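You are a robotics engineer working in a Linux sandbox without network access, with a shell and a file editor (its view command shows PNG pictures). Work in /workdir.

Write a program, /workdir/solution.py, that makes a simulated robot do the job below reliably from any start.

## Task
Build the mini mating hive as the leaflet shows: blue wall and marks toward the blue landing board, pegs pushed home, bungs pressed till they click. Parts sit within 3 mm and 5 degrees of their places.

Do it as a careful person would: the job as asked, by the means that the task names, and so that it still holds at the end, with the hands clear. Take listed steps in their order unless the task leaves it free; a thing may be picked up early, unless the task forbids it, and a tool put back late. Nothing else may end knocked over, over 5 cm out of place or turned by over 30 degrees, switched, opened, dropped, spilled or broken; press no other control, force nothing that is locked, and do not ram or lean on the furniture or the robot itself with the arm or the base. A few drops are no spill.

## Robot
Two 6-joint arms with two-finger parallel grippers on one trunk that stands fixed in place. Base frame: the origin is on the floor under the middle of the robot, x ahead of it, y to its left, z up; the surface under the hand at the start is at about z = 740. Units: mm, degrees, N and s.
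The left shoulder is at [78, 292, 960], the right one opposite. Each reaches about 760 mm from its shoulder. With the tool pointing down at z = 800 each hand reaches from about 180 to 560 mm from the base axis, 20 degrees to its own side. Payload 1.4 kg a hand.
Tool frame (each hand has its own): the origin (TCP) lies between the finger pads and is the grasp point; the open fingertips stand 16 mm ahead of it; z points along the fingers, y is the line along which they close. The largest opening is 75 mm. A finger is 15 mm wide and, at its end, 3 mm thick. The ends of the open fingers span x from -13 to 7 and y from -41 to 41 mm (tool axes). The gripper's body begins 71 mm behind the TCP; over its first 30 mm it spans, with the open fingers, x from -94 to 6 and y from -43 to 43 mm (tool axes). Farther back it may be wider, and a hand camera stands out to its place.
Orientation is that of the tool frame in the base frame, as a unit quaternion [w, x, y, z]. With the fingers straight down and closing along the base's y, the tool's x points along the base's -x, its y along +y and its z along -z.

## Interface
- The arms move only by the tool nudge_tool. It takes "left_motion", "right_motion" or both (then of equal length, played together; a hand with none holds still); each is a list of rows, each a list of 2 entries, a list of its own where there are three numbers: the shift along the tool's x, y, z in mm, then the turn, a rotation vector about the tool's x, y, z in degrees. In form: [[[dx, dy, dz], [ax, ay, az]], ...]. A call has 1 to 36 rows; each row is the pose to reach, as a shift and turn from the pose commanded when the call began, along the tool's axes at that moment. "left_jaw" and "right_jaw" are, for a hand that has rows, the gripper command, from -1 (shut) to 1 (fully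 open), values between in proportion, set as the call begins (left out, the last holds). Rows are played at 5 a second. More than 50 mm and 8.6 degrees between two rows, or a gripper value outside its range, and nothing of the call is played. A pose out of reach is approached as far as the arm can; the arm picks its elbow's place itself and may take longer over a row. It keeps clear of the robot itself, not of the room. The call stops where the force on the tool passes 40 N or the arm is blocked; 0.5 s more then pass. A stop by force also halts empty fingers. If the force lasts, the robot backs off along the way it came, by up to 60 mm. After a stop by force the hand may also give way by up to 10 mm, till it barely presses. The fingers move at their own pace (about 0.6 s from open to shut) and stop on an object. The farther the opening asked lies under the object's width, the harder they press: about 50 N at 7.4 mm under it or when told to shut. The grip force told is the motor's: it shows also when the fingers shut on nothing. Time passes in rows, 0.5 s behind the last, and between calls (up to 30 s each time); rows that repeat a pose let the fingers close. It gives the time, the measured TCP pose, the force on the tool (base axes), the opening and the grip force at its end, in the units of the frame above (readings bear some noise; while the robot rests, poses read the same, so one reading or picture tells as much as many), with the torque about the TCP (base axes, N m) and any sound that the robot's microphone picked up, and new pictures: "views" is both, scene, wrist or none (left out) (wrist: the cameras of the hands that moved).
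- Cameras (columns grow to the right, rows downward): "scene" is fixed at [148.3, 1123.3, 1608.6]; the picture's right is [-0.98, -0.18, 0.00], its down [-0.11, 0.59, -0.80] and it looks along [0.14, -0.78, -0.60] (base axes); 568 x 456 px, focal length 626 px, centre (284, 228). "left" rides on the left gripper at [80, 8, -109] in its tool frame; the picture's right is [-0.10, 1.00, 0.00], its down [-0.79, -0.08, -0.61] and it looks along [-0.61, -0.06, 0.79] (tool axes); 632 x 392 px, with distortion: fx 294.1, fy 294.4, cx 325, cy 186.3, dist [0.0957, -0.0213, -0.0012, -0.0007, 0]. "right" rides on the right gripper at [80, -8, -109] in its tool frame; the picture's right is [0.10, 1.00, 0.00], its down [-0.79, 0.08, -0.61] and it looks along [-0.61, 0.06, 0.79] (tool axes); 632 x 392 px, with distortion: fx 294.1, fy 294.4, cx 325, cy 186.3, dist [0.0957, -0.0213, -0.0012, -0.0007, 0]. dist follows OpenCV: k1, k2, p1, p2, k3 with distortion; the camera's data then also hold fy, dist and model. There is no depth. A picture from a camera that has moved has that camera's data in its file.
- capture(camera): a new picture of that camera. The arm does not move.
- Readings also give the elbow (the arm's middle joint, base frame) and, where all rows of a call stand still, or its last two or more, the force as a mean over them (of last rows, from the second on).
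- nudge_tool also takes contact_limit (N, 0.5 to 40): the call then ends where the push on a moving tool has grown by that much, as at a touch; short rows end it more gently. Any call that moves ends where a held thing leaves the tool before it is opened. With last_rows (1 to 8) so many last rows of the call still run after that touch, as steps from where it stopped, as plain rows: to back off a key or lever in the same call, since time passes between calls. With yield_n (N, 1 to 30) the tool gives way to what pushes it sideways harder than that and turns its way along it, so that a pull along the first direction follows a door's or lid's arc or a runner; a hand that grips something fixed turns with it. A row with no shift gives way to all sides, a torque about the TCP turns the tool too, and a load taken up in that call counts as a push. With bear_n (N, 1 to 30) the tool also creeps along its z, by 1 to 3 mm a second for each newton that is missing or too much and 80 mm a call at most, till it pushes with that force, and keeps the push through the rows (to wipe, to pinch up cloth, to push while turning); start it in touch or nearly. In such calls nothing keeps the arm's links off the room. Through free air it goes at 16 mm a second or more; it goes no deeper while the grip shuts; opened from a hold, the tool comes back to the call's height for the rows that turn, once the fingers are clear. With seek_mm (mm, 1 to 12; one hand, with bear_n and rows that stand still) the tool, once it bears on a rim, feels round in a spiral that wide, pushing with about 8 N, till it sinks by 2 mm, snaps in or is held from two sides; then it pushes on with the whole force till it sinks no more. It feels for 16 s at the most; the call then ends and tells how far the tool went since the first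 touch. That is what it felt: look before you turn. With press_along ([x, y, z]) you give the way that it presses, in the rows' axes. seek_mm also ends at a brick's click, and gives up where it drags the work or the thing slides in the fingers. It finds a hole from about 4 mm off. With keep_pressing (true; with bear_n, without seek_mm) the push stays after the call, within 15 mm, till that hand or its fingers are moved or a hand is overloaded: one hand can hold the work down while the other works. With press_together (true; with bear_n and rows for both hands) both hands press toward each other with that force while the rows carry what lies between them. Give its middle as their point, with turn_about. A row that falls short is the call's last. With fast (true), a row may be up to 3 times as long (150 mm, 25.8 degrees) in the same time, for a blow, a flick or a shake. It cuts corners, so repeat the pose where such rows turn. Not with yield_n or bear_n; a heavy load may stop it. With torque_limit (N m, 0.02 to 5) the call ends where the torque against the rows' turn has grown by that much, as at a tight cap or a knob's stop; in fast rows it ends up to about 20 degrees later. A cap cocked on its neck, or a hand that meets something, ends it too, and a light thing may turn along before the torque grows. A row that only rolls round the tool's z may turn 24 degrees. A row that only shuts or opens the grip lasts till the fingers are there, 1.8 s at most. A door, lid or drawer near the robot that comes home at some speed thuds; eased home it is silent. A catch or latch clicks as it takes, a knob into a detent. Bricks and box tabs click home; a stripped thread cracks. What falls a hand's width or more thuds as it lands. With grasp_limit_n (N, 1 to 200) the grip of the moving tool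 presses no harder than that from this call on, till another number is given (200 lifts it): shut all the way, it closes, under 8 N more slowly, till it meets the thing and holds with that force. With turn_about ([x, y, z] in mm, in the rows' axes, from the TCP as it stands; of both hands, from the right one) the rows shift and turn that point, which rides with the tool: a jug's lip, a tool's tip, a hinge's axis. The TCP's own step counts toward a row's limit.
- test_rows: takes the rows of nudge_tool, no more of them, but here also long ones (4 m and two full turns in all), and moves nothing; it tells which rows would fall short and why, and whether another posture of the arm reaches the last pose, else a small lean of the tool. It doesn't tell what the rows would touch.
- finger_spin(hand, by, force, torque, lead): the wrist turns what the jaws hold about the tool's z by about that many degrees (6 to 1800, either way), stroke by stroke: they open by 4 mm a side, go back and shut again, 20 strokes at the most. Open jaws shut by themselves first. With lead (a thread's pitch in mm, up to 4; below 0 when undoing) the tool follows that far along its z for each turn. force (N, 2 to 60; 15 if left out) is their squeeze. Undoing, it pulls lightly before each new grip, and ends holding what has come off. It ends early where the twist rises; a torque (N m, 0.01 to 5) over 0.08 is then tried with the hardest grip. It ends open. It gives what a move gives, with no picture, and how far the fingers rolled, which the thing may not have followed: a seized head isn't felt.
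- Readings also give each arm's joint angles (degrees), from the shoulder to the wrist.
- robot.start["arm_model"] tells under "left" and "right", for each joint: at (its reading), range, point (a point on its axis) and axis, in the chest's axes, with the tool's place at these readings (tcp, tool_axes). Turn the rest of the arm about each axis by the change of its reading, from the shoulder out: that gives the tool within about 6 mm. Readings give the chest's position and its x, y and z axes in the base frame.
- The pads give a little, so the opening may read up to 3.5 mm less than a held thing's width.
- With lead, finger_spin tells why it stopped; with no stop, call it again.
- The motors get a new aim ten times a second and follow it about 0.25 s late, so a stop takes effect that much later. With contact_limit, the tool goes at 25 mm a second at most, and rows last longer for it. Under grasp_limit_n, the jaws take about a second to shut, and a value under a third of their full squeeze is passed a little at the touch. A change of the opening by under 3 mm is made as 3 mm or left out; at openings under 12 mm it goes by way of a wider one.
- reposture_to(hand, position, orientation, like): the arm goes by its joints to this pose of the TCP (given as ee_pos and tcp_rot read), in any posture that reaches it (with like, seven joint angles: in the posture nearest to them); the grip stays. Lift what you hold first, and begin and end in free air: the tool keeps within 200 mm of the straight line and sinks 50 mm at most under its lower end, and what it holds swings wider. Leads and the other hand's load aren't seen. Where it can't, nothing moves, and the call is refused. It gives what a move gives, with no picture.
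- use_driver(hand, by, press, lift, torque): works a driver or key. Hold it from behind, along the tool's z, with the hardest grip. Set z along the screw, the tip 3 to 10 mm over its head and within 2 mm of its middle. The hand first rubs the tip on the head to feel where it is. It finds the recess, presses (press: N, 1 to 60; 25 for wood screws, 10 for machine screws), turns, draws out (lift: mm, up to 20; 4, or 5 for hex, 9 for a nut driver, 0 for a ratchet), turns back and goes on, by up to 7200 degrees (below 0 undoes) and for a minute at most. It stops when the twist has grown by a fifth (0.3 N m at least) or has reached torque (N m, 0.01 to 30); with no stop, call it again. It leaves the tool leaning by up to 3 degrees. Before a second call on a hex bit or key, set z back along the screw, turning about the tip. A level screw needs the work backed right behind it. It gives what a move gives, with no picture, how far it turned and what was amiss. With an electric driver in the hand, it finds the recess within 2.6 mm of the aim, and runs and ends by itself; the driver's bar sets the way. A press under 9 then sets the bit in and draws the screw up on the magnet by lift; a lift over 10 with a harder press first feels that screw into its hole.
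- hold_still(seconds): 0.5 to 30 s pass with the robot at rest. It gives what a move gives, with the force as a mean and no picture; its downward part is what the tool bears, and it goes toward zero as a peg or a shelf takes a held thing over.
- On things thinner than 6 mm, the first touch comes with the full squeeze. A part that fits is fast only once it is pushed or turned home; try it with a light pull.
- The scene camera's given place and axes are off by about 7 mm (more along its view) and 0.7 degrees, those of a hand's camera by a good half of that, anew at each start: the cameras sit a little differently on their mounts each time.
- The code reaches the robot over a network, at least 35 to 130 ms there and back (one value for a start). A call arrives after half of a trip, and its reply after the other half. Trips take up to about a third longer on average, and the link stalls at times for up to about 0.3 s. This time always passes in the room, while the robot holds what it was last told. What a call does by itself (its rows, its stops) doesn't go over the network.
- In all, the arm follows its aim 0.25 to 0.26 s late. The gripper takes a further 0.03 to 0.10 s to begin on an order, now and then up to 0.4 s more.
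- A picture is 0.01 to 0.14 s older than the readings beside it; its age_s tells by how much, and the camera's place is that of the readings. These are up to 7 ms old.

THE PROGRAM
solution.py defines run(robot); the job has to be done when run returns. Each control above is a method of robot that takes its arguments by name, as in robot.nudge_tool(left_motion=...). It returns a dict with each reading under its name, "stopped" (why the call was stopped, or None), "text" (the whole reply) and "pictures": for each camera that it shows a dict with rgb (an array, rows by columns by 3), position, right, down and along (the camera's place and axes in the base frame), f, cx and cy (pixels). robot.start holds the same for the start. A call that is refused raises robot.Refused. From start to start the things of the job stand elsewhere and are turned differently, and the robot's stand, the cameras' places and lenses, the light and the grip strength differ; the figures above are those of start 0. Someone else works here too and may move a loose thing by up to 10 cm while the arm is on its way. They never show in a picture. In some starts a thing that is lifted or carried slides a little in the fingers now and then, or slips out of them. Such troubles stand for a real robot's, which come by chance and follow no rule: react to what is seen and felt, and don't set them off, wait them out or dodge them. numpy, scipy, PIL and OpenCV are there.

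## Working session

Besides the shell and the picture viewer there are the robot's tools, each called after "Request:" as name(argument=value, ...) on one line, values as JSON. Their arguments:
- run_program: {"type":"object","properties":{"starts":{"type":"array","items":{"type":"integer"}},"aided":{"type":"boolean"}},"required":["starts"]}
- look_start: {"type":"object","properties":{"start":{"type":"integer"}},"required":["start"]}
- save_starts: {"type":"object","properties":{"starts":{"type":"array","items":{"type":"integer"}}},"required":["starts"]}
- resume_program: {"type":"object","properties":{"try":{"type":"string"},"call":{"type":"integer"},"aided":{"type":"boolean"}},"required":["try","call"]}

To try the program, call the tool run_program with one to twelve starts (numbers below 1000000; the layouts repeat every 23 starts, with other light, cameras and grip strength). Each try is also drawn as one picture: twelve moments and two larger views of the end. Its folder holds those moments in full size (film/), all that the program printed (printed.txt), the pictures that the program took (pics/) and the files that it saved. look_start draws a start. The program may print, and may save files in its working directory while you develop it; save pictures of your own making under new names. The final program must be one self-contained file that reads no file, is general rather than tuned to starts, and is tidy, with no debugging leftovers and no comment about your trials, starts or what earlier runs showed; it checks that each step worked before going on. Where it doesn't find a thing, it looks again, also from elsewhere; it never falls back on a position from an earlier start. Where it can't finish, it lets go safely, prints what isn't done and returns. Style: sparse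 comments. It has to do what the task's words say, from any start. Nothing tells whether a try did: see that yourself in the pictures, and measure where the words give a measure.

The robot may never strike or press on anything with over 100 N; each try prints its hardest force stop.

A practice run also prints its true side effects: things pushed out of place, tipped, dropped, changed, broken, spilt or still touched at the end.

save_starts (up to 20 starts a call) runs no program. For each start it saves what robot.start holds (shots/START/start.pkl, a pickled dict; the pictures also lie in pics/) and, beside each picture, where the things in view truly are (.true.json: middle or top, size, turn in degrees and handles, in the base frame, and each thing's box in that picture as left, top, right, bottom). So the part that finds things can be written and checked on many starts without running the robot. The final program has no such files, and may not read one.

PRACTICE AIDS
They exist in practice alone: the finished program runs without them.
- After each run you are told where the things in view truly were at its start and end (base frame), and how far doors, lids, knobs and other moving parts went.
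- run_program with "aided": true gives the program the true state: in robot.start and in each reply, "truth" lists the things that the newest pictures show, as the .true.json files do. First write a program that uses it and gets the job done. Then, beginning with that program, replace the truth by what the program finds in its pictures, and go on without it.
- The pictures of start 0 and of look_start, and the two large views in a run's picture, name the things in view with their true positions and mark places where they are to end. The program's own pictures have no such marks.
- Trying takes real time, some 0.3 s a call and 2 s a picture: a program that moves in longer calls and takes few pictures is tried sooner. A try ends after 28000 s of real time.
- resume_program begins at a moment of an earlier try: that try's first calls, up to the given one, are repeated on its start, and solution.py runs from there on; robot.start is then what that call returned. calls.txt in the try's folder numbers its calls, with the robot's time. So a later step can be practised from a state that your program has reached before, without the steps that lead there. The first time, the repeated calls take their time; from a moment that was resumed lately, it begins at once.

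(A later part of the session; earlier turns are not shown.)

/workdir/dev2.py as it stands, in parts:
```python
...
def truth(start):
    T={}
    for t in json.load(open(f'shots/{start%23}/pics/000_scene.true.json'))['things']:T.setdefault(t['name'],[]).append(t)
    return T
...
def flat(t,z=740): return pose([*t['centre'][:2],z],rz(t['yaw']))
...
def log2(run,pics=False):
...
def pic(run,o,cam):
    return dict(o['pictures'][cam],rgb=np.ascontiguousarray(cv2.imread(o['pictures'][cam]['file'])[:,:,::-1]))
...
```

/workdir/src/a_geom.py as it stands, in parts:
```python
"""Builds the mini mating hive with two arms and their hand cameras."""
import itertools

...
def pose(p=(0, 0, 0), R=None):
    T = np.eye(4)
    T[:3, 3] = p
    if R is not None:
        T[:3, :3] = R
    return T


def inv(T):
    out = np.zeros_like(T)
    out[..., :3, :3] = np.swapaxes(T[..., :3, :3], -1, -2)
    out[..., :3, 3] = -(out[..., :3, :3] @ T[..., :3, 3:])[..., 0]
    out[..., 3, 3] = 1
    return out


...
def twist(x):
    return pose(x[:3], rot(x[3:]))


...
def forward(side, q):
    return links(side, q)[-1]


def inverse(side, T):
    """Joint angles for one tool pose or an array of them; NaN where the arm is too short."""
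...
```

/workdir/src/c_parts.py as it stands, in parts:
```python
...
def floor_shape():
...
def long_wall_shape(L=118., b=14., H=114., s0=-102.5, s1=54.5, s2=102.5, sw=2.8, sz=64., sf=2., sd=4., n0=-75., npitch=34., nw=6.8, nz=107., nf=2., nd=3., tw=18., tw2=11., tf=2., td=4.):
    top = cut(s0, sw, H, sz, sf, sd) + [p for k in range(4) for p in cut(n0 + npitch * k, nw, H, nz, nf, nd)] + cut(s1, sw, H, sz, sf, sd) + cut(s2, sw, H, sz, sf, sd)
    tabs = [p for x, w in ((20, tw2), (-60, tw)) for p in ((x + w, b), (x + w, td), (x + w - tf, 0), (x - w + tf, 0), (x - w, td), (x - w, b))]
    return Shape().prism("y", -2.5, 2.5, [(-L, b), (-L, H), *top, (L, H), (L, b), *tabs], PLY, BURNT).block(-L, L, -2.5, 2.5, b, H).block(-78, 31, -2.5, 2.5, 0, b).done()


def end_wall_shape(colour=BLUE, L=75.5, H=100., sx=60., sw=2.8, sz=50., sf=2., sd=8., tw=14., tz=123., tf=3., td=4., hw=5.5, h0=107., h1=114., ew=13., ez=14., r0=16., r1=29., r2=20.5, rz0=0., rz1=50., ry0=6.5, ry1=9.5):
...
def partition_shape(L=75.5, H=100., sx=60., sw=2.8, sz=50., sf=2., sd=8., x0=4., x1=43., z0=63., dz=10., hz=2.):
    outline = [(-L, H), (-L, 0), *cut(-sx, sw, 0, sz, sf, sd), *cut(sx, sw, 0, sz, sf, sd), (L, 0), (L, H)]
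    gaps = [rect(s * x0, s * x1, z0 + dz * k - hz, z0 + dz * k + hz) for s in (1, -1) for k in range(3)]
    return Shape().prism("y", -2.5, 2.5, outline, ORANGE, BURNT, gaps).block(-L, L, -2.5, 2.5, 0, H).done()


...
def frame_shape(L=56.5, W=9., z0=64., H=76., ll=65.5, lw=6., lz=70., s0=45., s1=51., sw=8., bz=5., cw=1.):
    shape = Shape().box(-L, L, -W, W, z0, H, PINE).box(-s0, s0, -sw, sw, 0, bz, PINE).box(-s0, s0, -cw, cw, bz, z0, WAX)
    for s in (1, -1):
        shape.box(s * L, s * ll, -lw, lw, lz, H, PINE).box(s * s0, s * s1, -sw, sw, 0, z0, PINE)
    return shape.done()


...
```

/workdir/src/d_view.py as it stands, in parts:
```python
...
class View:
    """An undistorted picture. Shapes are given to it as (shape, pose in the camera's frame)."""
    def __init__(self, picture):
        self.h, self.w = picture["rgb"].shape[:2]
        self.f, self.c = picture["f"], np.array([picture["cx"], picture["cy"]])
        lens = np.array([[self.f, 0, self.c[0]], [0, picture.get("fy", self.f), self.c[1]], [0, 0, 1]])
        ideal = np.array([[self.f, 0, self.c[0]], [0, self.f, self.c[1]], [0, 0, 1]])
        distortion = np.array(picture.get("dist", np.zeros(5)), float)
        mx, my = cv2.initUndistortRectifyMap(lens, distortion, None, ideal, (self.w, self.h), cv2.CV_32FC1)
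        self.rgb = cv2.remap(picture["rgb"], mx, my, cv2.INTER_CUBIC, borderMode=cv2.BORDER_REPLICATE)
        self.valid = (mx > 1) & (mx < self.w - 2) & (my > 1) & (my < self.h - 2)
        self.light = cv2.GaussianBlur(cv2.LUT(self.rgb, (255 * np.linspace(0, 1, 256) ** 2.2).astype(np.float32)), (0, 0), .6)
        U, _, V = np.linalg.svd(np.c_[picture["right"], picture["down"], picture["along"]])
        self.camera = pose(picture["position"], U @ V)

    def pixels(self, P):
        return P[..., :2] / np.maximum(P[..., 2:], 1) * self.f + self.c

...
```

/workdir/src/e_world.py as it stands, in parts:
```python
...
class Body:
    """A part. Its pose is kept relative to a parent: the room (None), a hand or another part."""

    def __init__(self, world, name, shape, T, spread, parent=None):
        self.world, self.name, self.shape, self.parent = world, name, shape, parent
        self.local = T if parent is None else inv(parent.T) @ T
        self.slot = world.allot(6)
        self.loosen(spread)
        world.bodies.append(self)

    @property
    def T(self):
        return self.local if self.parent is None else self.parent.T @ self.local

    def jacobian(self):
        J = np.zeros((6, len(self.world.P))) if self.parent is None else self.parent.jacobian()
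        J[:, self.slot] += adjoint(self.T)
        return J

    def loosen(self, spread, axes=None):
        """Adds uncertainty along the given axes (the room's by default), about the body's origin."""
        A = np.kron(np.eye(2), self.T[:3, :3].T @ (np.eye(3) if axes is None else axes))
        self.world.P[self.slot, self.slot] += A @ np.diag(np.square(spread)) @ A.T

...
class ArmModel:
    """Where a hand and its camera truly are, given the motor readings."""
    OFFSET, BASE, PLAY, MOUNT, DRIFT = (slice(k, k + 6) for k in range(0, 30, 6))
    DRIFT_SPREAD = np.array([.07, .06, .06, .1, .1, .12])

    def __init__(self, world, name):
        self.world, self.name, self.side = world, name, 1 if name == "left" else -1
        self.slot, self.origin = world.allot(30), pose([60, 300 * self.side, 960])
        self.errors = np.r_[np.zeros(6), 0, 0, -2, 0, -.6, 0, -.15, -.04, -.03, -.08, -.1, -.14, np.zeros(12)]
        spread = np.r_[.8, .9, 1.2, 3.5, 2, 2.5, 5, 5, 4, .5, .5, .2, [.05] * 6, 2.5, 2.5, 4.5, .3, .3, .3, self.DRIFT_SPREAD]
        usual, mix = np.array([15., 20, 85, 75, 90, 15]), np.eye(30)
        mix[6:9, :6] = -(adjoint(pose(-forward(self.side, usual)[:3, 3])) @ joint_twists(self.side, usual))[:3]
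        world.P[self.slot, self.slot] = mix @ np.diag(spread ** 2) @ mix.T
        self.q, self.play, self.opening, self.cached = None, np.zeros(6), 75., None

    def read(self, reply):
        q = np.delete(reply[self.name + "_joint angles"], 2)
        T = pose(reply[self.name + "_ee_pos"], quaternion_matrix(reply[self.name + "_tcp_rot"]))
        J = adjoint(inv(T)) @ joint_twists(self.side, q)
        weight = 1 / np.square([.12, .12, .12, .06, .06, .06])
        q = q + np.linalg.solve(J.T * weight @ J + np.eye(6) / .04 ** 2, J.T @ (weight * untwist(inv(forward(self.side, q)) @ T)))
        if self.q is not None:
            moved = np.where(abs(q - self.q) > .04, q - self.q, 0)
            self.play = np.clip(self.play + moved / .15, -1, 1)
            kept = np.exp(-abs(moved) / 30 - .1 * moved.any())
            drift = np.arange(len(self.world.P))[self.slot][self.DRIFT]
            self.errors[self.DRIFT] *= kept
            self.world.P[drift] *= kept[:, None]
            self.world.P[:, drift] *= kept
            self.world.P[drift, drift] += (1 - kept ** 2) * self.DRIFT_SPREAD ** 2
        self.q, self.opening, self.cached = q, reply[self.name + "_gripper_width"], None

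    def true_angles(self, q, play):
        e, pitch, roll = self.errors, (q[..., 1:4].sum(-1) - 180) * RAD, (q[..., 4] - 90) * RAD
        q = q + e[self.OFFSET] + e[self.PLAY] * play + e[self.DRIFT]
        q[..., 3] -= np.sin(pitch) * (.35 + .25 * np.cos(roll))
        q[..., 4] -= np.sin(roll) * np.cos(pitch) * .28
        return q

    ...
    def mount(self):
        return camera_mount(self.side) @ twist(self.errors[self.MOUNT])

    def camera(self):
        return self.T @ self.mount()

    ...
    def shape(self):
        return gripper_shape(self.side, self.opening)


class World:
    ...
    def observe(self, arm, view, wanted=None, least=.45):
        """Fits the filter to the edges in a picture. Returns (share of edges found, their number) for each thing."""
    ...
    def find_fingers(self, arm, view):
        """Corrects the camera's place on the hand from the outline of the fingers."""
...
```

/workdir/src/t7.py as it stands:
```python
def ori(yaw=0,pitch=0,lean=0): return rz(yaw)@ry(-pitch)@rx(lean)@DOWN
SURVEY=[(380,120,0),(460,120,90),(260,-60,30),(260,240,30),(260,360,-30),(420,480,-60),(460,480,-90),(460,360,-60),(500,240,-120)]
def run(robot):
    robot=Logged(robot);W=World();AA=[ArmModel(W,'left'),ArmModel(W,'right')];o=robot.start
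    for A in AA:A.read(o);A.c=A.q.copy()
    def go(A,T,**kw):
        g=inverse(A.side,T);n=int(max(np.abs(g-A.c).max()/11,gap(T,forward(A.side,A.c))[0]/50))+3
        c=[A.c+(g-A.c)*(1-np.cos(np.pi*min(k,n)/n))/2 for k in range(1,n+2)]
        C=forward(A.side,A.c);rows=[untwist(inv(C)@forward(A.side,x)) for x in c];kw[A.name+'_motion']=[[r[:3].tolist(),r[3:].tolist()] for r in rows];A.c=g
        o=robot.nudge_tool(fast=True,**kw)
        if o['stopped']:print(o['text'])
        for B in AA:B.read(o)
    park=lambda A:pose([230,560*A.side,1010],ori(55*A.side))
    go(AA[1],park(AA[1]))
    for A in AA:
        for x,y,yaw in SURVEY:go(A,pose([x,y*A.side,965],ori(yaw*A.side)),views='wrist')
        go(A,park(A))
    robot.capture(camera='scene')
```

Request:
run_program(starts=[12,13,14,15,16,17,18,19,20,21,22], aided=true)

```text
start 12: the program ran to its end; ended at 52 s after 22 calls; force stops 0; side effects: none; picture: runs/012_start12/film.png
truly, at the start (base frame, mm): hive floor middle [508.0, 74.0, 747.0], turned -96.0 degrees; long side wall middle [577.0, 410.0, 807.0], turned -85.0 degrees; long side wall middle [610.0, 413.0, 807.0], turned -85.0 degrees; entrance wall middle [475.0, 401.0, 811.0], turned -85.0 degrees; vent wall middle [508.0, 404.0, 811.0], turned -85.0 degrees; feeder partition middle [544.0, 407.0, 800.0], turned -85.0 degrees; floor screen middle [344.0, 184.0, 750.0], turned -85.0 degrees; feeder cup middle [597.0, -323.0, 788.0], turned -56.0 degrees; feeder ladder middle [674.0, 3.0, 789.0], turned 105.0 degrees; mini frame middle [494.0, -193.0, 788.0], turned -81.0 degrees; mini frame middle [531.0, -188.0, 788.0], turned -81.0 degrees; mini frame middle [569.0, -182.0, 788.0], turned -81.0 degrees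; mini frame middle [607.0, -176.0, 788.0], turned -81.0 degrees; entrance slide middle [282.0, 126.0, 744.0], turned 144.0 degrees; vent slide middle [366.0, 117.0, 745.0], turned 73.0 degrees; inner cover middle [356.0, -240.0, 751.0], turned -90.0 degrees
truly, at the end (base frame, mm): hive floor middle [508.0, 74.0, 747.0], turned -96.0 degrees; long side wall middle [577.0, 410.0, 807.0], turned -85.0 degrees; long side wall middle [610.0, 413.0, 807.0], turned -85.0 degrees; entrance wall middle [475.0, 401.0, 811.0], turned -85.0 degrees; vent wall middle [508.0, 404.0, 811.0], turned -85.0 degrees; feeder partition middle [544.0, 407.0, 800.0], turned -85.0 degrees; floor screen middle [344.0, 184.0, 750.0], turned -85.0 degrees; feeder cup middle [597.0, -323.0, 788.0], turned -56.0 degrees; feeder ladder middle [674.0, 3.0, 789.0], turned 105.0 degrees; mini frame middle [494.0, -193.0, 788.0], turned -81.0 degrees; mini frame middle [531.0, -188.0, 788.0], turned -81.0 degrees; mini frame middle [569.0, -182.0, 788.0], turned -81.0 degrees; mini frame middle [607.0, -176.0, 788.0], turned -81.0 degrees; entrance slide middle [282.0, 126.0, 744.0], turned 144.0 degrees; vent slide middle [366.0, 117.0, 745.0], turned 73.0 degrees; inner cover middle [356.0, -240.0, 751.0], turned -90.0 degrees

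start 13: the program ran to its end; ended at 52 s after 22 calls; force stops 0; side effects: none; picture: runs/012_start13/film.png
truly, at the start (base frame, mm): hive floor middle [395.0, 30.0, 747.0], turned -90.0 degrees; long side wall middle [476.0, 306.0, 807.0], turned -90.0 degrees; long side wall middle [509.0, 306.0, 807.0], turned -90.0 degrees; entrance wall middle [373.0, 307.0, 811.0], turned -90.0 degrees; vent wall middle [406.0, 306.0, 811.0], turned -90.0 degrees; feeder partition middle [443.0, 306.0, 800.0], turned -90.0 degrees; floor screen middle [203.0, 128.0, 750.0], turned -85.0 degrees; feeder cup middle [560.0, -233.0, 788.0], turned 107.0 degrees; feeder ladder middle [660.0, -304.0, 789.0], turned -177.0 degrees; mini frame middle [375.0, -221.0, 788.0], turned -91.0 degrees; mini frame middle [413.0, -222.0, 788.0], turned -91.0 degrees; mini frame middle [451.0, -222.0, 788.0], turned -91.0 degrees; mini frame middle [489.0, -223.0, 788.0], turned -91.0 degrees; entrance slide middle [190.0, 8.0, 798.0], turned -86.0 degrees; vent slide middle [236.0, 12.0, 798.0], turned -86.0 degrees; inner cover middle [232.0, -312.0, 751.0], turned -90.0 degrees
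truly, at the end (base frame, mm): hive floor middle [395.0, 30.0, 747.0], turned -90.0 degrees; long side wall middle [476.0, 306.0, 807.0], turned -90.0 degrees; long side wall middle [509.0, 306.0, 807.0], turned -90.0 degrees; entrance wall middle [373.0, 307.0, 811.0], turned -90.0 degrees; vent wall middle [406.0, 306.0, 811.0], turned -90.0 degrees; feeder partition middle [443.0, 306.0, 800.0], turned -90.0 degrees; floor screen middle [203.0, 128.0, 750.0], turned -85.0 degrees; feeder cup middle [560.0, -233.0, 788.0], turned 107.0 degrees; feeder ladder middle [660.0, -304.0, 789.0], turned -177.0 degrees; mini frame middle [375.0, -221.0, 788.0], turned -91.0 degrees; mini frame middle [413.0, -222.0, 788.0], turned -91.0 degrees; mini frame middle [451.0, -222.0, 788.0], turned -91.0 degrees; mini frame middle [489.0, -223.0, 788.0], turned -91.0 degrees; entrance slide middle [190.0, 8.0, 798.0], turned -86.0 degrees; vent slide middle [236.0, 12.0, 798.0], turned -86.0 degrees; inner cover middle [232.0, -312.0, 751.0], turned -90.0 degrees

start 14: the program ran to its end; ended at 51 s after 22 calls; force stops 0; side effects: none; picture: runs/012_start14/film.png
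truly, at the start (base frame, mm): hive floor middle [392.0, 128.0, 747.0], turned -89.0 degrees; long side wall middle [478.0, 430.0, 807.0], turned -90.0 degrees; long side wall middle [511.0, 430.0, 807.0], turned -90.0 degrees; entrance wall middle [376.0, 430.0, 811.0], turned -90.0 degrees; vent wall middle [409.0, 430.0, 811.0], turned -90.0 degrees; feeder partition middle [445.0, 430.0, 800.0], turned -90.0 degrees; floor screen middle [232.0, 207.0, 750.0], turned 91.0 degrees; feeder cup middle [438.0, -244.0, 788.0], turned 179.0 degrees; feeder ladder middle [627.0, -141.0, 789.0], turned 91.0 degrees; mini frame middle [374.0, -105.0, 788.0], turned -97.0 degrees; mini frame middle [412.0, -110.0, 788.0], turned -97.0 degrees; mini frame middle [449.0, -114.0, 788.0], turned -97.0 degrees; mini frame middle [487.0, -119.0, 788.0], turned -97.0 degrees; entrance slide middle [190.0, 106.0, 798.0], turned -92.0 degrees; vent slide middle [556.0, 256.0, 744.0], turned -133.0 degrees; inner cover middle [262.0, -224.0, 751.0], turned -89.0 degrees
truly, at the end (base frame, mm): hive floor middle [392.0, 128.0, 747.0], turned -89.0 degrees; long side wall middle [478.0, 430.0, 807.0], turned -90.0 degrees; long side wall middle [511.0, 430.0, 807.0], turned -90.0 degrees; entrance wall middle [376.0, 430.0, 811.0], turned -90.0 degrees; vent wall middle [409.0, 430.0, 811.0], turned -90.0 degrees; feeder partition middle [445.0, 430.0, 800.0], turned -90.0 degrees; floor screen middle [232.0, 207.0, 750.0], turned 91.0 degrees; feeder cup middle [438.0, -244.0, 788.0], turned 179.0 degrees; feeder ladder middle [627.0, -141.0, 789.0], turned 91.0 degrees; mini frame middle [374.0, -105.0, 788.0], turned -97.0 degrees; mini frame middle [412.0, -110.0, 788.0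], turned -97.0 degrees; mini frame middle [449.0, -114.0, 788.0], turned -97.0 degrees; mini frame middle [487.0, -119.0, 788.0], turned -97.0 degrees; entrance slide middle [190.0, 106.0, 798.0], turned -92.0 degrees; vent slide middle [556.0, 256.0, 744.0], turned -133.0 degrees; inner cover middle [262.0, -224.0, 751.0], turned -89.0 degrees

start 15: the program ran to its end; ended at 53 s after 22 calls; force stops 0; side effects: none; picture: runs/012_start15/film.png
truly, at the start (base frame, mm): hive floor middle [495.0, 130.0, 747.0], turned -90.0 degrees; long side wall middle [611.0, 448.0, 807.0], turned -78.0 degrees; long side wall middle [643.0, 455.0, 807.0], turned -78.0 degrees; entrance wall middle [511.0, 426.0, 811.0], turned -78.0 degrees; vent wall middle [543.0, 433.0, 811.0], turned -78.0 degrees; feeder partition middle [578.0, 441.0, 800.0], turned -78.0 degrees; floor screen middle [340.0, 241.0, 750.0], turned -76.0 degrees; feeder cup middle [611.0, -237.0, 788.0], turned 123.0 degrees; feeder ladder middle [514.0, -317.0, 789.0], turned -85.0 degrees; mini frame middle [527.0, -95.0, 788.0], turned -85.0 degrees; mini frame middle [565.0, -91.0, 788.0], turned -85.0 degrees; mini frame middle [603.0, -88.0, 788.0], turned -85.0 degrees; mini frame middle [641.0, -85.0, 788.0], turned -85.0 degrees; entrance slide middle [352.0, -52.0, 744.0], turned 99.0 degrees; vent slide middle [287.0, 182.0, 752.0], turned -133.0 degrees; inner cover middle [355.0, -260.0, 751.0], turned 90.0 degrees
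truly, at the end (base frame, mm): hive floor middle [495.0, 130.0, 747.0], turned -90.0 degrees; long side wall middle [611.0, 448.0, 807.0], turned -78.0 degrees; long side wall middle [643.0, 455.0, 807.0], turned -78.0 degrees; entrance wall middle [511.0, 426.0, 811.0], turned -78.0 degrees; vent wall middle [543.0, 433.0, 811.0], turned -78.0 degrees; feeder partition middle [578.0, 441.0, 800.0], turned -78.0 degrees; floor screen middle [340.0, 241.0, 750.0], turned -76.0 degrees; feeder cup middle [611.0, -237.0, 788.0], turned 123.0 degrees; feeder ladder middle [514.0, -317.0, 789.0], turned -85.0 degrees; mini frame middle [527.0, -95.0, 788.0], turned -85.0 degrees; mini frame middle [565.0, -91.0, 788.0], turned -85.0 degrees; mini frame middle [603.0, -88.0, 788.0], turned -85.0 degrees; mini frame middle [641.0, -85.0, 788.0], turned -85.0 degrees; entrance slide middle [352.0, -52.0, 744.0], turned 99.0 degrees; vent slide middle [287.0, 182.0, 752.0], turned -133.0 degrees; inner cover middle [355.0, -260.0, 751.0], turned 90.0 degrees

start 16: the program ran to its end; ended at 51 s after 22 calls; force stops 0; side effects: none; picture: runs/012_start16/film.png
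truly, at the start (base frame, mm): hive floor middle [445.0, 131.0, 747.0], turned -90.0 degrees; long side wall middle [566.0, 433.0, 807.0], turned -93.0 degrees; long side wall middle [599.0, 431.0, 807.0], turned -93.0 degrees; entrance wall middle [463.0, 439.0, 811.0], turned -93.0 degrees; vent wall middle [496.0, 437.0, 811.0], turned -93.0 degrees; feeder partition middle [533.0, 435.0, 800.0], turned -93.0 degrees; floor screen middle [290.0, 238.0, 750.0], turned -100.0 degrees; feeder cup middle [505.0, -331.0, 788.0], turned 40.0 degrees; feeder ladder middle [722.0, -217.0, 789.0], turned -116.0 degrees; mini frame middle [458.0, -134.0, 788.0], turned -92.0 degrees; mini frame middle [496.0, -135.0, 788.0], turned -92.0 degrees; mini frame middle [534.0, -136.0, 788.0], turned -92.0 degrees; mini frame middle [572.0, -137.0, 788.0], turned -92.0 degrees; entrance slide middle [223.0, 134.0, 744.0], turned -1.0 degrees; vent slide middle [308.0, 199.0, 753.0], turned -39.0 degrees; inner cover middle [300.0, -178.0, 751.0], turned -82.0 degrees
truly, at the end (base frame, mm): hive floor middle [445.0, 131.0, 747.0], turned -90.0 degrees; long side wall middle [566.0, 433.0, 807.0], turned -93.0 degrees; long side wall middle [599.0, 431.0, 807.0], turned -93.0 degrees; entrance wall middle [463.0, 439.0, 811.0], turned -93.0 degrees; vent wall middle [496.0, 437.0, 811.0], turned -93.0 degrees; feeder partition middle [533.0, 435.0, 800.0], turned -93.0 degrees; floor screen middle [290.0, 238.0, 750.0], turned -100.0 degrees; feeder cup middle [505.0, -331.0, 788.0], turned 40.0 degrees; feeder ladder middle [722.0, -217.0, 789.0], turned -116.0 degrees; mini frame middle [458.0, -134.0, 788.0], turned -92.0 degrees; mini frame middle [496.0, -135.0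, 788.0], turned -92.0 degrees; mini frame middle [534.0, -136.0, 788.0], turned -92.0 degrees; mini frame middle [572.0, -137.0, 788.0], turned -92.0 degrees; entrance slide middle [223.0, 134.0, 744.0], turned -1.0 degrees; vent slide middle [308.0, 199.0, 753.0], turned -39.0 degrees; inner cover middle [300.0, -178.0, 751.0], turned -82.0 degrees

start 17: the program ran to its end; ended at 50 s after 22 calls; force stops 0; side effects: none; picture: runs/012_start17/film.png
truly, at the start (base frame, mm): hive floor middle [495.0, 30.0, 747.0], turned -90.0 degrees; long side wall middle [590.0, 325.0, 807.0], turned -115.0 degrees; long side wall middle [620.0, 311.0, 807.0], turned -115.0 degrees; entrance wall middle [497.0, 369.0, 811.0], turned -115.0 degrees; vent wall middle [527.0, 355.0, 811.0], turned -115.0 degrees; feeder partition middle [560.0, 339.0, 800.0], turned -115.0 degrees; floor screen middle [320.0, 124.0, 750.0], turned -90.0 degrees; feeder cup middle [677.0, -270.0, 788.0], turned 144.0 degrees; feeder ladder middle [505.0, -349.0, 789.0], turned -151.0 degrees; mini frame middle [483.0, -223.0, 788.0], turned -90.0 degrees; mini frame middle [521.0, -223.0, 788.0], turned -90.0 degrees; mini frame middle [559.0, -223.0, 788.0], turned -90.0 degrees; mini frame middle [597.0, -223.0, 788.0], turned -90.0 degrees; entrance slide middle [302.0, 21.0, 798.0], turned -84.0 degrees; vent slide middle [651.0, -92.0, 744.0], turned -145.0 degrees; inner cover middle [362.0, -269.0, 751.0], turned -83.0 degrees
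truly, at the end (base frame, mm): hive floor middle [495.0, 30.0, 747.0], turned -90.0 degrees; long side wall middle [590.0, 325.0, 807.0], turned -115.0 degrees; long side wall middle [620.0, 311.0, 807.0], turned -115.0 degrees; entrance wall middle [497.0, 369.0, 811.0], turned -115.0 degrees; vent wall middle [527.0, 355.0, 811.0], turned -115.0 degrees; feeder partition middle [560.0, 339.0, 800.0], turned -115.0 degrees; floor screen middle [320.0, 124.0, 750.0], turned -90.0 degrees; feeder cup middle [677.0, -270.0, 788.0], turned 144.0 degrees; feeder ladder middle [505.0, -349.0, 789.0], turned -151.0 degrees; mini frame middle [483.0, -223.0, 788.0], turned -90.0 degrees; mini frame middle [521.0, -223.0, 788.0], turned -90.0 degrees; mini frame middle [559.0, -223.0, 788.0], turned -90.0 degrees; mini frame middle [597.0, -223.0, 788.0], turned -90.0 degrees; entrance slide middle [302.0, 21.0, 798.0], turned -84.0 degrees; vent slide middle [651.0, -92.0, 744.0], turned -145.0 degrees; inner cover middle [362.0, -269.0, 751.0], turned -83.0 degrees

start 18: the program ran to its end; ended at 52 s after 22 calls; force stops 0; side effects: none; picture: runs/012_start18/film.png
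truly, at the start (base frame, mm): hive floor middle [384.0, 36.0, 747.0], turned -88.0 degrees; long side wall middle [511.0, 321.0, 807.0], turned -74.0 degrees; long side wall middle [542.0, 330.0, 807.0], turned -74.0 degrees; entrance wall middle [412.0, 292.0, 811.0], turned -74.0 degrees; vent wall middle [444.0, 301.0, 811.0], turned -74.0 degrees; feeder partition middle [479.0, 311.0, 800.0], turned -74.0 degrees; floor screen middle [207.0, 119.0, 750.0], turned -87.0 degrees; feeder cup middle [552.0, -382.0, 788.0], turned -47.0 degrees; feeder ladder middle [461.0, -389.0, 789.0], turned -102.0 degrees; mini frame middle [437.0, -219.0, 788.0], turned -110.0 degrees; mini frame middle [473.0, -232.0, 788.0], turned -110.0 degrees; mini frame middle [509.0, -245.0, 788.0], turned -110.0 degrees; mini frame middle [545.0, -258.0, 788.0], turned -110.0 degrees; entrance slide middle [519.0, 107.0, 744.0], turned 94.0 degrees; vent slide middle [238.0, 10.0, 798.0], turned -88.0 degrees; inner cover middle [234.0, -278.0, 751.0], turned -89.0 degrees
truly, at the end (base frame, mm): hive floor middle [384.0, 36.0, 747.0], turned -88.0 degrees; long side wall middle [511.0, 321.0, 807.0], turned -74.0 degrees; long side wall middle [542.0, 330.0, 807.0], turned -74.0 degrees; entrance wall middle [412.0, 292.0, 811.0], turned -74.0 degrees; vent wall middle [444.0, 301.0, 811.0], turned -74.0 degrees; feeder partition middle [479.0, 311.0, 800.0], turned -74.0 degrees; floor screen middle [207.0, 119.0, 750.0], turned -87.0 degrees; feeder cup middle [552.0, -382.0, 788.0], turned -47.0 degrees; feeder ladder middle [461.0, -389.0, 789.0], turned -102.0 degrees; mini frame middle [509.0, -245.0, 788.0], turned -110.0 degrees; mini frame middle [545.0, -258.0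, 788.0], turned -110.0 degrees; entrance slide middle [519.0, 107.0, 744.0], turned 94.0 degrees; vent slide middle [238.0, 10.0, 798.0], turned -88.0 degrees; inner cover middle [234.0, -278.0, 751.0], turned -89.0 degrees; hive lid middle [265.0, 357.0, 753.0], turned -83.0 degrees; locking peg middle [200.0, -106.0, 760.0], turned -88.0 degrees

start 19: the program ran to its end; ended at 51 s after 22 calls; force stops 0; side effects: none; picture: runs/012_start19/film.png
truly, at the start (base frame, mm): hive floor middle [378.0, 191.0, 747.0], turned -89.0 degrees; long side wall middle [492.0, 515.0, 807.0], turned -99.0 degrees; long side wall middle [524.0, 510.0, 807.0], turned -99.0 degrees; entrance wall middle [390.0, 531.0, 811.0], turned -99.0 degrees; vent wall middle [423.0, 526.0, 811.0], turned -99.0 degrees; feeder partition middle [459.0, 520.0, 800.0], turned -99.0 degrees; floor screen middle [209.0, 297.0, 750.0], turned -103.0 degrees; feeder cup middle [680.0, -154.0, 788.0], turned 168.0 degrees; feeder ladder middle [541.0, -219.0, 789.0], turned -106.0 degrees; mini frame middle [403.0, -58.0, 788.0], turned -90.0 degrees; mini frame middle [441.0, -58.0, 788.0], turned -90.0 degrees; mini frame middle [479.0, -58.0, 788.0], turned -90.0 degrees; mini frame middle [517.0, -58.0, 788.0], turned -90.0 degrees; entrance slide middle [512.0, 289.0, 744.0], turned 21.0 degrees; vent slide middle [247.0, 168.0, 798.0], turned -90.0 degrees; inner cover middle [265.0, -146.0, 751.0], turned -102.0 degrees
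truly, at the end (base frame, mm): hive floor middle [378.0, 191.0, 747.0], turned -89.0 degrees; long side wall middle [492.0, 515.0, 807.0], turned -99.0 degrees; long side wall middle [524.0, 510.0, 807.0], turned -99.0 degrees; entrance wall middle [390.0, 531.0, 811.0], turned -99.0 degrees; vent wall middle [423.0, 526.0, 811.0], turned -99.0 degrees; feeder partition middle [459.0, 520.0, 800.0], turned -99.0 degrees; floor screen middle [209.0, 297.0, 750.0], turned -103.0 degrees; feeder cup middle [680.0, -154.0, 788.0], turned 168.0 degrees; feeder ladder middle [541.0, -219.0, 789.0], turned -106.0 degrees; mini frame middle [403.0, -58.0, 788.0], turned -90.0 degrees; mini frame middle [441.0, -58.0, 788.0], turned -90.0 degrees; mini frame middle [479.0, -58.0, 788.0], turned -90.0 degrees; mini frame middle [517.0, -58.0, 788.0], turned -90.0 degrees; entrance slide middle [512.0, 289.0, 744.0], turned 21.0 degrees; vent slide middle [247.0, 168.0, 798.0], turned -90.0 degrees; inner cover middle [265.0, -146.0, 751.0], turned -102.0 degrees

start 20: the program ran to its end; ended at 52 s after 22 calls; force stops 0; side effects: none; picture: runs/012_start20/film.png
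truly, at the start (base frame, mm): hive floor middle [396.0, 139.0, 747.0], turned -90.0 degrees; long side wall middle [496.0, 436.0, 807.0], turned -70.0 degrees; long side wall middle [527.0, 448.0, 807.0], turned -70.0 degrees; entrance wall middle [400.0, 402.0, 811.0], turned -70.0 degrees; vent wall middle [431.0, 413.0, 811.0], turned -70.0 degrees; feeder partition middle [465.0, 425.0, 800.0], turned -70.0 degrees; floor screen middle [215.0, 250.0, 750.0], turned -85.0 degrees; feeder cup middle [671.0, -204.0, 788.0], turned -20.0 degrees; feeder ladder middle [530.0, -251.0, 789.0], turned 90.0 degrees; mini frame middle [437.0, -115.0, 788.0], turned -80.0 degrees; mini frame middle [475.0, -109.0, 788.0], turned -80.0 degrees; mini frame middle [512.0, -102.0, 788.0], turned -80.0 degrees; mini frame middle [549.0, -95.0, 788.0], turned -80.0 degrees; entrance slide middle [253.0, -29.0, 751.0], turned 154.0 degrees; vent slide middle [523.0, 56.0, 744.0], turned -1.0 degrees; inner cover middle [272.0, -212.0, 751.0], turned 95.0 degrees
truly, at the end (base frame, mm): hive floor middle [396.0, 139.0, 747.0], turned -90.0 degrees; long side wall middle [496.0, 436.0, 807.0], turned -70.0 degrees; long side wall middle [527.0, 448.0, 807.0], turned -70.0 degrees; entrance wall middle [400.0, 402.0, 811.0], turned -70.0 degrees; vent wall middle [431.0, 413.0, 811.0], turned -70.0 degrees; feeder partition middle [465.0, 425.0, 800.0], turned -70.0 degrees; floor screen middle [215.0, 250.0, 750.0], turned -85.0 degrees; feeder cup middle [671.0, -204.0, 788.0], turned -20.0 degrees; feeder ladder middle [530.0, -251.0, 789.0], turned 90.0 degrees; mini frame middle [437.0, -115.0, 788.0], turned -80.0 degrees; mini frame middle [475.0, -109.0, 788.0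], turned -80.0 degrees; mini frame middle [512.0, -102.0, 788.0], turned -80.0 degrees; mini frame middle [549.0, -95.0, 788.0], turned -80.0 degrees; entrance slide middle [253.0, -29.0, 751.0], turned 154.0 degrees; vent slide middle [523.0, 56.0, 744.0], turned -1.0 degrees; inner cover middle [272.0, -212.0, 751.0], turned 95.0 degrees

start 21: the program ran to its end; ended at 51 s after 22 calls; force stops 0; side effects: none; picture: runs/012_start21/film.png
truly, at the start (base frame, mm): hive floor middle [462.0, 163.0, 747.0], turned -91.0 degrees; long side wall middle [529.0, 497.0, 807.0], turned -92.0 degrees; long side wall middle [562.0, 496.0, 807.0], turned -92.0 degrees; entrance wall middle [426.0, 501.0, 811.0], turned -92.0 degrees; vent wall middle [459.0, 500.0, 811.0], turned -92.0 degrees; feeder partition middle [496.0, 498.0, 800.0], turned -92.0 degrees; floor screen middle [292.0, 272.0, 750.0], turned -79.0 degrees; feeder cup middle [498.0, -224.0, 788.0], turned -6.0 degrees; feeder ladder middle [399.0, -333.0, 789.0], turned -19.0 degrees; mini frame middle [453.0, -89.0, 788.0], turned -83.0 degrees; mini frame middle [491.0, -84.0, 788.0], turned -83.0 degrees; mini frame middle [528.0, -79.0, 788.0], turned -83.0 degrees; mini frame middle [566.0, -75.0, 788.0], turned -83.0 degrees; entrance slide middle [265.0, 174.0, 798.0], turned -93.0 degrees; vent slide middle [311.0, 171.0, 798.0], turned -93.0 degrees; inner cover middle [341.0, -139.0, 751.0], turned -91.0 degrees
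truly, at the end (base frame, mm): hive floor middle [462.0, 163.0, 747.0], turned -91.0 degrees; long side wall middle [529.0, 497.0, 807.0], turned -92.0 degrees; long side wall middle [562.0, 496.0, 807.0], turned -92.0 degrees; entrance wall middle [426.0, 501.0, 811.0], turned -92.0 degrees; vent wall middle [459.0, 500.0, 811.0], turned -92.0 degrees; feeder partition middle [496.0, 498.0, 800.0], turned -92.0 degrees; floor screen middle [292.0, 272.0, 750.0], turned -79.0 degrees; feeder cup middle [498.0, -224.0, 788.0], turned -6.0 degrees; feeder ladder middle [399.0, -333.0, 789.0], turned -19.0 degrees; mini frame middle [453.0, -89.0, 788.0], turned -83.0 degrees; mini frame middle [491.0, -84.0, 788.0], turned -83.0 degrees; mini frame middle [528.0, -79.0, 788.0], turned -83.0 degrees; mini frame middle [566.0, -75.0, 788.0], turned -83.0 degrees; entrance slide middle [265.0, 174.0, 798.0], turned -93.0 degrees; vent slide middle [311.0, 171.0, 798.0], turned -93.0 degrees; inner cover middle [341.0, -139.0, 751.0], turned -91.0 degrees

start 22: the program ran to its end; ended at 51 s after 22 calls; force stops 0; side effects: none; picture: runs/012_start22/film.png
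truly, at the start (base frame, mm): hive floor middle [396.0, 37.0, 747.0], turned -88.0 degrees; long side wall middle [484.0, 333.0, 807.0], turned -88.0 degrees; long side wall middle [517.0, 334.0, 807.0], turned -88.0 degrees; entrance wall middle [381.0, 330.0, 811.0], turned -88.0 degrees; vent wall middle [414.0, 331.0, 811.0], turned -88.0 degrees; feeder partition middle [451.0, 332.0, 800.0], turned -88.0 degrees; floor screen middle [217.0, 157.0, 750.0], turned -89.0 degrees; feeder cup middle [396.0, -356.0, 788.0], turned 175.0 degrees; feeder ladder middle [622.0, -269.0, 789.0], turned -107.0 degrees; mini frame middle [399.0, -215.0, 788.0], turned -78.0 degrees; mini frame middle [437.0, -207.0, 788.0], turned -78.0 degrees; mini frame middle [474.0, -200.0, 788.0], turned -78.0 degrees; mini frame middle [511.0, -192.0, 788.0], turned -78.0 degrees; entrance slide middle [201.0, 36.0, 776.0], turned 17.0 degrees; vent slide middle [247.0, 18.0, 798.0], turned -90.0 degrees; inner cover middle [247.0, -288.0, 751.0], turned -96.0 degrees
truly, at the end (base frame, mm): hive floor middle [396.0, 37.0, 747.0], turned -88.0 degrees; long side wall middle [484.0, 333.0, 807.0], turned -88.0 degrees; long side wall middle [517.0, 334.0, 807.0], turned -88.0 degrees; entrance wall middle [381.0, 330.0, 811.0], turned -88.0 degrees; vent wall middle [414.0, 331.0, 811.0], turned -88.0 degrees; feeder partition middle [451.0, 332.0, 800.0], turned -88.0 degrees; floor screen middle [217.0, 157.0, 750.0], turned -89.0 degrees; feeder cup middle [396.0, -356.0, 788.0], turned 175.0 degrees; feeder ladder middle [622.0, -269.0, 789.0], turned -107.0 degrees; mini frame middle [399.0, -215.0, 788.0], turned -78.0 degrees; mini frame middle [437.0, -207.0, 788.0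], turned -78.0 degrees; mini frame middle [474.0, -200.0, 788.0], turned -78.0 degrees; mini frame middle [511.0, -192.0, 788.0], turned -78.0 degrees; entrance slide middle [201.0, 36.0, 776.0], turned 17.0 degrees; vent slide middle [247.0, 18.0, 798.0], turned -90.0 degrees; inner cover middle [247.0, -288.0, 751.0], turned -96.0 degrees
```

```bash
cd /workdir; ls runs | tr '\n' ' '; ls runs/011_start3/pics | tr '\n' ' '
```

```text
002_start1 004_start0 005_start1 006_start15 006_start21 006_start35 006_start36 007_start36 008_start1 008_start15 008_start21 009_start1 009_start7 010_start1 010_start15 011_start0 011_start1 011_start10 011_start11 011_start2 011_start3 011_start4 011_start5 011_start6 011_start7 011_start8 011_start9 012_start12 012_start13 012_start14 012_start15 012_start16 012_start17 012_start18 012_start19 012_start20 012_start21 012_start22 000_left.json 000_left.png 000_right.json 000_right.png 000_scene.json 000_scene.png 002_left.json 002_left.png 004_left.json 004_left.png 005_left.json 005_left.png 007_left.json 007_left.png 008_left.json 008_left.png 010_left.json 010_left.png 011_left.json 011_left.png 012_left.json 012_left.png 014_left.json 014_left.png 017_right.json 017_right.png 018_right.json 018_right.png 020_right.json 020_right.png 021_right.json 021_right.png 023_right.json 023_right.png 024_right.json 024_right.png 026_right.json 026_right.png 027_right.json 027_right.png 028_right.json 028_right.png 031_scene.json 031_scene.png 
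```

```bash
cd /workdir; python3 - <<'E'
import re
s=open('src/e_world.py').read()
old=s[s.index("        if self.q is not None:\n            moved"):s.index("    def true_angles")]
new='''        if self.command is None:
            self.command = q
        self.assume(q, np.tanh((self.command - q) / self.PLAY_SCALE), reply[self.name + "_gripper_width"])

    def assume(self, q, play, opening):
        if self.q is not None:
            moved = np.where(abs(q - self.q) > .04, q - self.q, 0)
            kept = np.exp(-abs(moved) / 30 - .1 * moved.any())
            drift = np.arange(len(self.world.P))[self.slot][self.DRIFT]
            self.errors[self.DRIFT] *= kept
            self.world.P[drift] *= kept[:, None]
            self.world.P[:, drift] *= kept
            self.world.P[drift, drift] += (1 - kept ** 2) * self.DRIFT_SPREAD ** 2
        self.q, self.play, self.opening, self.cached = q, play, opening, None

'''
s=s.replace(old,new)
s=s.replace("    DRIFT_SPREAD = np.array([.07, .06, .06, .1, .1, .12])\n","    DRIFT_SPREAD = np.array([.07, .06, .06, .1, .1, .12])\n    PLAY_SCALE = np.array([.2, 3, 3, .4, .6, .8])\n")
s=s.replace("-.15, -.04, -.03, -.08, -.1, -.14","-.19, -.19, -.07, -.09, -.15, -.13")
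s=s.replace("self.q, self.play, self.opening, self.cached = None, np.zeros(6), 75., None","self.q, self.command, self.play, self.opening, self.cached = None, None, np.zeros(6), 75., None")
open('src/e_world.py','w').write(s)
s=open('src/d_view.py').read()
s=s.replace('''        self.light = cv2.GaussianBlur(cv2.LUT(self.rgb, (255 * np.linspace(0, 1, 256) ** 2.2).astype(np.float32)), (0, 0), .6)
''','')
s=s.replace('''    def pixels(self, P):''','''    @property
    @functools.lru_cache(1)
    def light(self):
        return cv2.GaussianBlur(cv2.LUT(self.rgb, (255 * np.linspace(0, 1, 256) ** 2.2).astype(np.float32)), (0, 0), .6)

    def pixels(self, P):''')
open('src/d_view.py','w').write(s)
s=open('src/a_geom.py').read().replace("import itertools","import functools\nimport itertools");open('src/a_geom.py','w').write(s)
E
cat > dev3.py <<'E'
exec(open('dev2.py').read())
def survey(st):
    """world with fingers found + list of views (arm, postures)"""
    run=f'0{11+(st>11)}_start{st}';L=log2(run);W=World();W.arms+=[ArmModel(W,'left'),ArmModel(W,'right')];V=[]
    for o in L:
        for a in W.arms:
            r=o['kw'].get(a.name+'_motion')
            if r:a.command=inverse(a.side,forward(a.side,a.command)@twist(np.r_[r[-1][0],r[-1][1]]))
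            a.read(o)
        for a in W.arms:
            if a.name in o['pictures']:
                v=View(pic(run,o,a.name));v.arm=a;v.postures=[(b.q,b.play,b.opening) for b in W.arms]
                if o['n']==0:W.find_fingers(a,v)
                V.append(v)
    return W,V
def recall(W,v):
    for a,p in zip(W.arms,v.postures):a.assume(*p)
def truth_bodies(W,st):
    t=truth(st);fl=[.4,.4,.01,.01,.01,.4];B={}
    B['floor']=Body(W,'floor',floor_shape(),flat(t['hive floor'][0])@pose([12.5,0,0]),fl)
    def more():
        for n,k,f in (('screen','floor screen',screen_shape),('cover','inner cover',cover_shape),('cup','feeder cup',cup_shape),('ladder','feeder ladder',ladder_shape)):B[n]=Body(W,n,f(),flat(t[k][0]),fl)
        f2=[.5,.5,.2,.5,.2,.5]
        for i,x in enumerate(t['long side wall']):B[f'long{i}']=Body(W,f'long{i}',long_wall_shape(),flat(x,750),f2)
        for i,x in enumerate(t['mini frame']):B[f'frame{i}']=Body(W,f'frame{i}',frame_shape(),flat(x,750),f2)
        B['blue']=Body(W,'blue',end_wall_shape(),flat(t['entrance wall'][0],750)@pose([0,3.5,0]),f2)
        B['green']=Body(W,'green',end_wall_shape(GREEN),flat(t['vent wall'][0],750)@pose([0,3.5,0]),f2)
        B['orange']=Body(W,'orange',partition_shape(),flat(t['feeder partition'][0],750),f2)
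    return B,more
def calibrated(st):
    W,V=survey(st);B,more=truth_bodies(W,st)
    for v in [V[2],V[3],V[4],V[11],V[12],V[13]]:recall(W,v);W.observe(v.arm,v)
    more()
    for v in V:recall(W,v);v.res=W.observe(v.arm,v)
    for v in V:recall(W,v);v.res=W.observe(v.arm,v);v.C=v.arm.camera();v.own=[(v.arm.shape,inv(v.arm.mount()))]
    return W,V,B
def montage(ims,cols,f='v/a.png'):
    h=max(i.shape[0] for i in ims);w=max(i.shape[1] for i in ims);ims=[np.pad(i,((0,h-i.shape[0]),(0,w-i.shape[1]),(0,0))) for i in ims]
    while len(ims)%cols:ims.append(ims[0]*0)
    cv2.imwrite(f,np.vstack([np.hstack(ims[r:r+cols]) for r in range(0,len(ims),cols)])[:,:,::-1])
def label(im,t):
    im=np.ascontiguousarray(im);cv2.putText(im,str(t),(4,16),0,.55,(255,255,0),2);return im
E
cat > /tmp/a.py <<'E'
exec(open('dev3.py').read())
out={}
for st in range(23):
    t=time.time();W,V,B=calibrated(st);sc={}
    for v in V:
        for b,(s,n) in v.res.items():
            if n>=8:sc.setdefault(b.name,[]).append(s)
    print(st,round(time.time()-t,1),' '.join(f'{k[:3]}{np.median(x):.2f}' for k,x in sc.items()))
    out[st]=([v.C for v in V],{k:b.T for k,b in B.items()},[a.errors for a in W.arms])
pickle.dump(out,open('cal.pkl','wb'))
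E
python3 /tmp/a.py
```

```text
Traceback (most recent call last):
  File "/tmp/a.py", line 4, in <module>
    t=time.time();W,V,B=calibrated(st);sc={}
                        ~~~~~~~~~~^^^^
  File "<string>", line 31, in calibrated
  File "<string>", line 9, in survey
  File "e_world", line 58, in read
KeyError: 'left_joint angles'
```

```bash
cd /workdir; python3 - <<'E'
exec(open('dev2.py').read())
L=log2('011_start0');print({k:(v if k!='pictures' else list(v)) for k,v in L[-1].items()})
E
sed -i 's/    for o in L:\n        for a in W.arms/X/; s/^    for o in L:$/    for o in L[:-1]:/' dev3.py; python3 /tmp/a.py
```

```text
{'stopped': None, 'text': 'taken', 'taken': '', 'truth': [{'name': 'hive floor', 'centre': [395.0, 73.0, 747.0], 'size': [275.0, 170.0, 15.0], 'yaw': -91.0, 'tilt': 0, 'foot_top_z': [740.0, 755.0]}, {'name': 'long side wall', 'centre': [475.0, 361.0, 807.0], 'size': [236.0, 5.0, 114.0], 'yaw': -96.0, 'tilt': 0, 'foot_top_z': [750.0, 863.0]}, {'name': 'long side wall', 'centre': [508.0, 357.0, 807.0], 'size': [236.0, 5.0, 114.0], 'yaw': -96.0, 'tilt': 0, 'foot_top_z': [750.0, 863.0]}, {'name': 'entrance wall', 'centre': [373.0, 372.0, 811.0], 'size': [151.0, 12.0, 123.0], 'yaw': -96.0, 'tilt': 0, 'foot_top_z': [750.0, 873.0]}, {'name': 'vent wall', 'centre': [406.0, 369.0, 811.0], 'size': [151.0, 12.0, 123.0], 'yaw': -96.0, 'tilt': 0, 'foot_top_z': [750.0, 873.0]}, {'name': 'feeder partition', 'centre': [442.0, 365.0, 800.0], 'size': [151.0, 5.0, 100.0], 'yaw': -96.0, 'tilt': 0, 'foot_top_z': [750.0, 850.0]}, {'name': 'floor screen', 'centre': [229.0, 190.0, 750.0], 'size': [100.0, 70.0, 20.0], 'yaw': 6.0, 'tilt': 0, 'foot_top_z': [740.0, 760.0]}, {'name': 'feeder cup', 'centre': [485.0, -299.0, 788.0], 'size': [82.0, 39.0, 97.0], 'yaw': -70.0, 'tilt':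 0, 'foot_top_z': [740.0, 837.0]}, {'name': 'feeder ladder', 'centre': [490.0, -427.0, 789.0], 'size': [72.0, 30.0, 99.0], 'yaw': 71.0, 'tilt': 0, 'foot_top_z': [740.0, 839.0]}, {'name': 'mini frame', 'centre': [491.0, -163.0, 788.0], 'size': [131.0, 18.0, 76.0], 'yaw': -91.0, 'tilt': 0, 'foot_top_z': [750.0, 826.0]}, {'name': 'mini frame', 'centre': [529.0, -163.0, 788.0], 'size': [131.0, 18.0, 76.0], 'yaw': -91.0, 'tilt': 0, 'foot_top_z': [750.0, 826.0]}, {'name': 'mini frame', 'centre': [567.0, -164.0, 788.0], 'size': [131.0, 18.0, 76.0], 'yaw': -91.0, 'tilt': 0, 'foot_top_z': [750.0, 826.0]}, {'name': 'mini frame', 'centre': [605.0, -164.0, 788.0], 'size': [131.0, 18.0, 76.0], 'yaw': -91.0, 'tilt': 0, 'foot_top_z': [750.0, 826.0]}, {'name': 'entrance slide', 'centre': [211.0, 104.0, 798.0], 'size': [40.0, 20.0, 96.0], 'yaw': -96.0, 'tilt': 1, 'foot_top_z': [750.0, 846.0]}, {'name': 'vent slide', 'centre': [540.0, 148.0, 744.0], 'size': [40.0, 20.0, 96.0], 'yaw': 4.0, 'tilt': 77, 'foot_top_z': [723.0, 765.0]}, {'name': 'inner cover', 'centre': [333.0, -209.0, 751.0], 'size': [226.0, 135.0, 23.0], 'yaw': -95.0, 'tilt': 0, 'foot_top_z': [740.0, 763.0]}], 'pictures': ['scene'], 'n': 22, 'call': 'capture', 'kw': {'camera': 'scene'}}
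0 2.6 flo0.94 scr0.86 cov0.90 cup0.51 lon0.80 lon0.80 fra0.76 fra0.77 fra0.83 fra0.92 blu0.75 gre0.67 ora0.69 lad0.68
1 2.4 flo0.97 scr0.87 cup0.65 lon0.81 lon0.87 fra0.78 fra0.83 fra0.82 fra0.90 blu0.71 gre0.74 ora0.82 cov0.90 lad0.67
2 2.6 flo0.95 scr0.92 lad0.53 lon0.86 lon0.87 fra0.80 fra0.78 fra0.88 fra0.78 blu0.79 gre0.80 ora0.93 cov0.90 cup0.55
3 2.9 flo0.89 scr0.92 cup0.45 lon0.84 lon0.86 fra0.85 fra0.86 fra0.88 fra0.85 blu0.78 gre0.71 ora0.83 cov0.92 lad0.70
4 2.5 flo0.95 scr0.88 cov0.92 lon0.84 lon0.88 fra0.83 fra0.85 fra0.80 fra0.88 blu0.78 gre0.75 ora0.82 cup0.48 lad0.75
5 2.3 flo0.98 scr0.92 cov0.92 cup0.63 lon0.86 lon0.89 fra0.80 fra0.82 fra0.84 fra0.87 blu0.75 gre0.73 ora0.83 lad0.71
6 2.7 flo0.93 scr0.75 cov0.91 cup0.74 lon0.87 lon0.84 fra0.78 fra0.84 fra0.84 fra0.80 blu0.74 gre0.71 ora0.75 lad0.62
7 2.7 flo0.96 scr0.86 cov0.91 cup0.62 lad0.53 fra0.77 fra0.77 fra0.83 fra0.84 blu0.77 gre0.71 ora0.85 lon0.87 lon0.91
8 2.4 flo0.95 scr0.91 lon0.87 lon0.88 blu0.71 ora0.83 cov0.88 cup0.60 fra0.82 fra0.87 fra0.86 fra0.85 gre0.66 lad0.55
9 2.5 flo0.88 scr0.93 cov0.91 cup0.54 lon0.89 lon0.89 fra0.79 fra0.87 fra0.81 fra0.81 blu0.78 gre0.76 ora0.82 lad0.73
10 2.5 flo0.93 lon0.82 lon0.85 fra0.77 fra0.83 fra0.82 fra0.88 blu0.75 gre0.70 ora0.83 cov0.87 cup0.61 lad0.70 scr0.80
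11 2.5 flo0.94 scr0.85 lon0.85 lon0.81 fra0.83 blu0.72 gre0.73 ora0.83 cov0.92 cup0.57 lad0.68 fra0.77 fra0.84 fra0.89
12 2.5 flo0.97 scr0.79 cov0.92 lon0.86 lon0.86 fra0.77 fra0.88 fra0.85 fra0.89 blu0.78 gre0.77 ora0.91 cup0.70 lad0.72
13 3.0 flo0.96 cup0.50 lad0.56 lon0.87 lon0.85 fra0.78 blu0.72 gre0.71 ora0.76 cov0.90 fra0.78 fra0.83 fra0.88 scr0.79
14 2.9 flo0.94 scr0.88 cov0.95 lad0.70 lon0.77 lon0.84 fra0.78 fra0.89 fra0.88 fra0.86 blu0.67 gre0.72 ora0.72 cup0.54
15 2.4 flo0.96 scr0.94 lon0.84 lon0.87 fra0.79 fra0.86 fra0.81 fra0.77 blu0.80 gre0.77 ora0.91 cov0.93 lad0.73 cup0.62
16 2.6 flo0.94 scr0.57 cov0.88 cup0.67 lad0.64 lon0.87 lon0.84 fra0.82 fra0.87 fra0.79 fra0.81 blu0.72 gre0.74 ora0.85
17 2.7 flo0.96 scr0.91 cov0.91 cup0.62 lon0.87 lon0.83 fra0.76 fra0.79 fra0.88 fra0.84 blu0.80 gre0.78 ora0.85 lad0.70
18 3.8 flo0.88 cov0.22 lon0.78 lon0.83 fra0.15 fra0.27 fra0.30 fra0.07 blu0.76 gre0.63 ora0.68 cup0.06 lad0.05 scr0.89
19 2.9 flo0.90 cov0.92 cup0.67 lon0.85 lon0.81 fra0.75 fra0.85 fra0.87 fra0.79 blu0.72 gre0.74 ora0.79 lad0.68 scr0.93
20 4.4 flo0.88 scr0.89 cup0.12 lon0.83 lon0.88 fra0.21 fra0.23 fra0.45 fra0.35 blu0.77 gre0.64 ora0.76 cov0.15 lad0.08
21 3.1 flo0.94 scr0.93 cov0.91 lon0.87 lon0.89 fra0.81 fra0.89 fra0.88 fra0.88 blu0.74 gre0.73 ora0.85 cup0.64 lad0.76
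22 3.2 flo0.95 lad0.64 lon0.84 lon0.82 fra0.80 fra0.83 fra0.83 blu0.73 gre0.70 ora0.77 cov0.89 cup0.49 fra0.78 scr0.89
```

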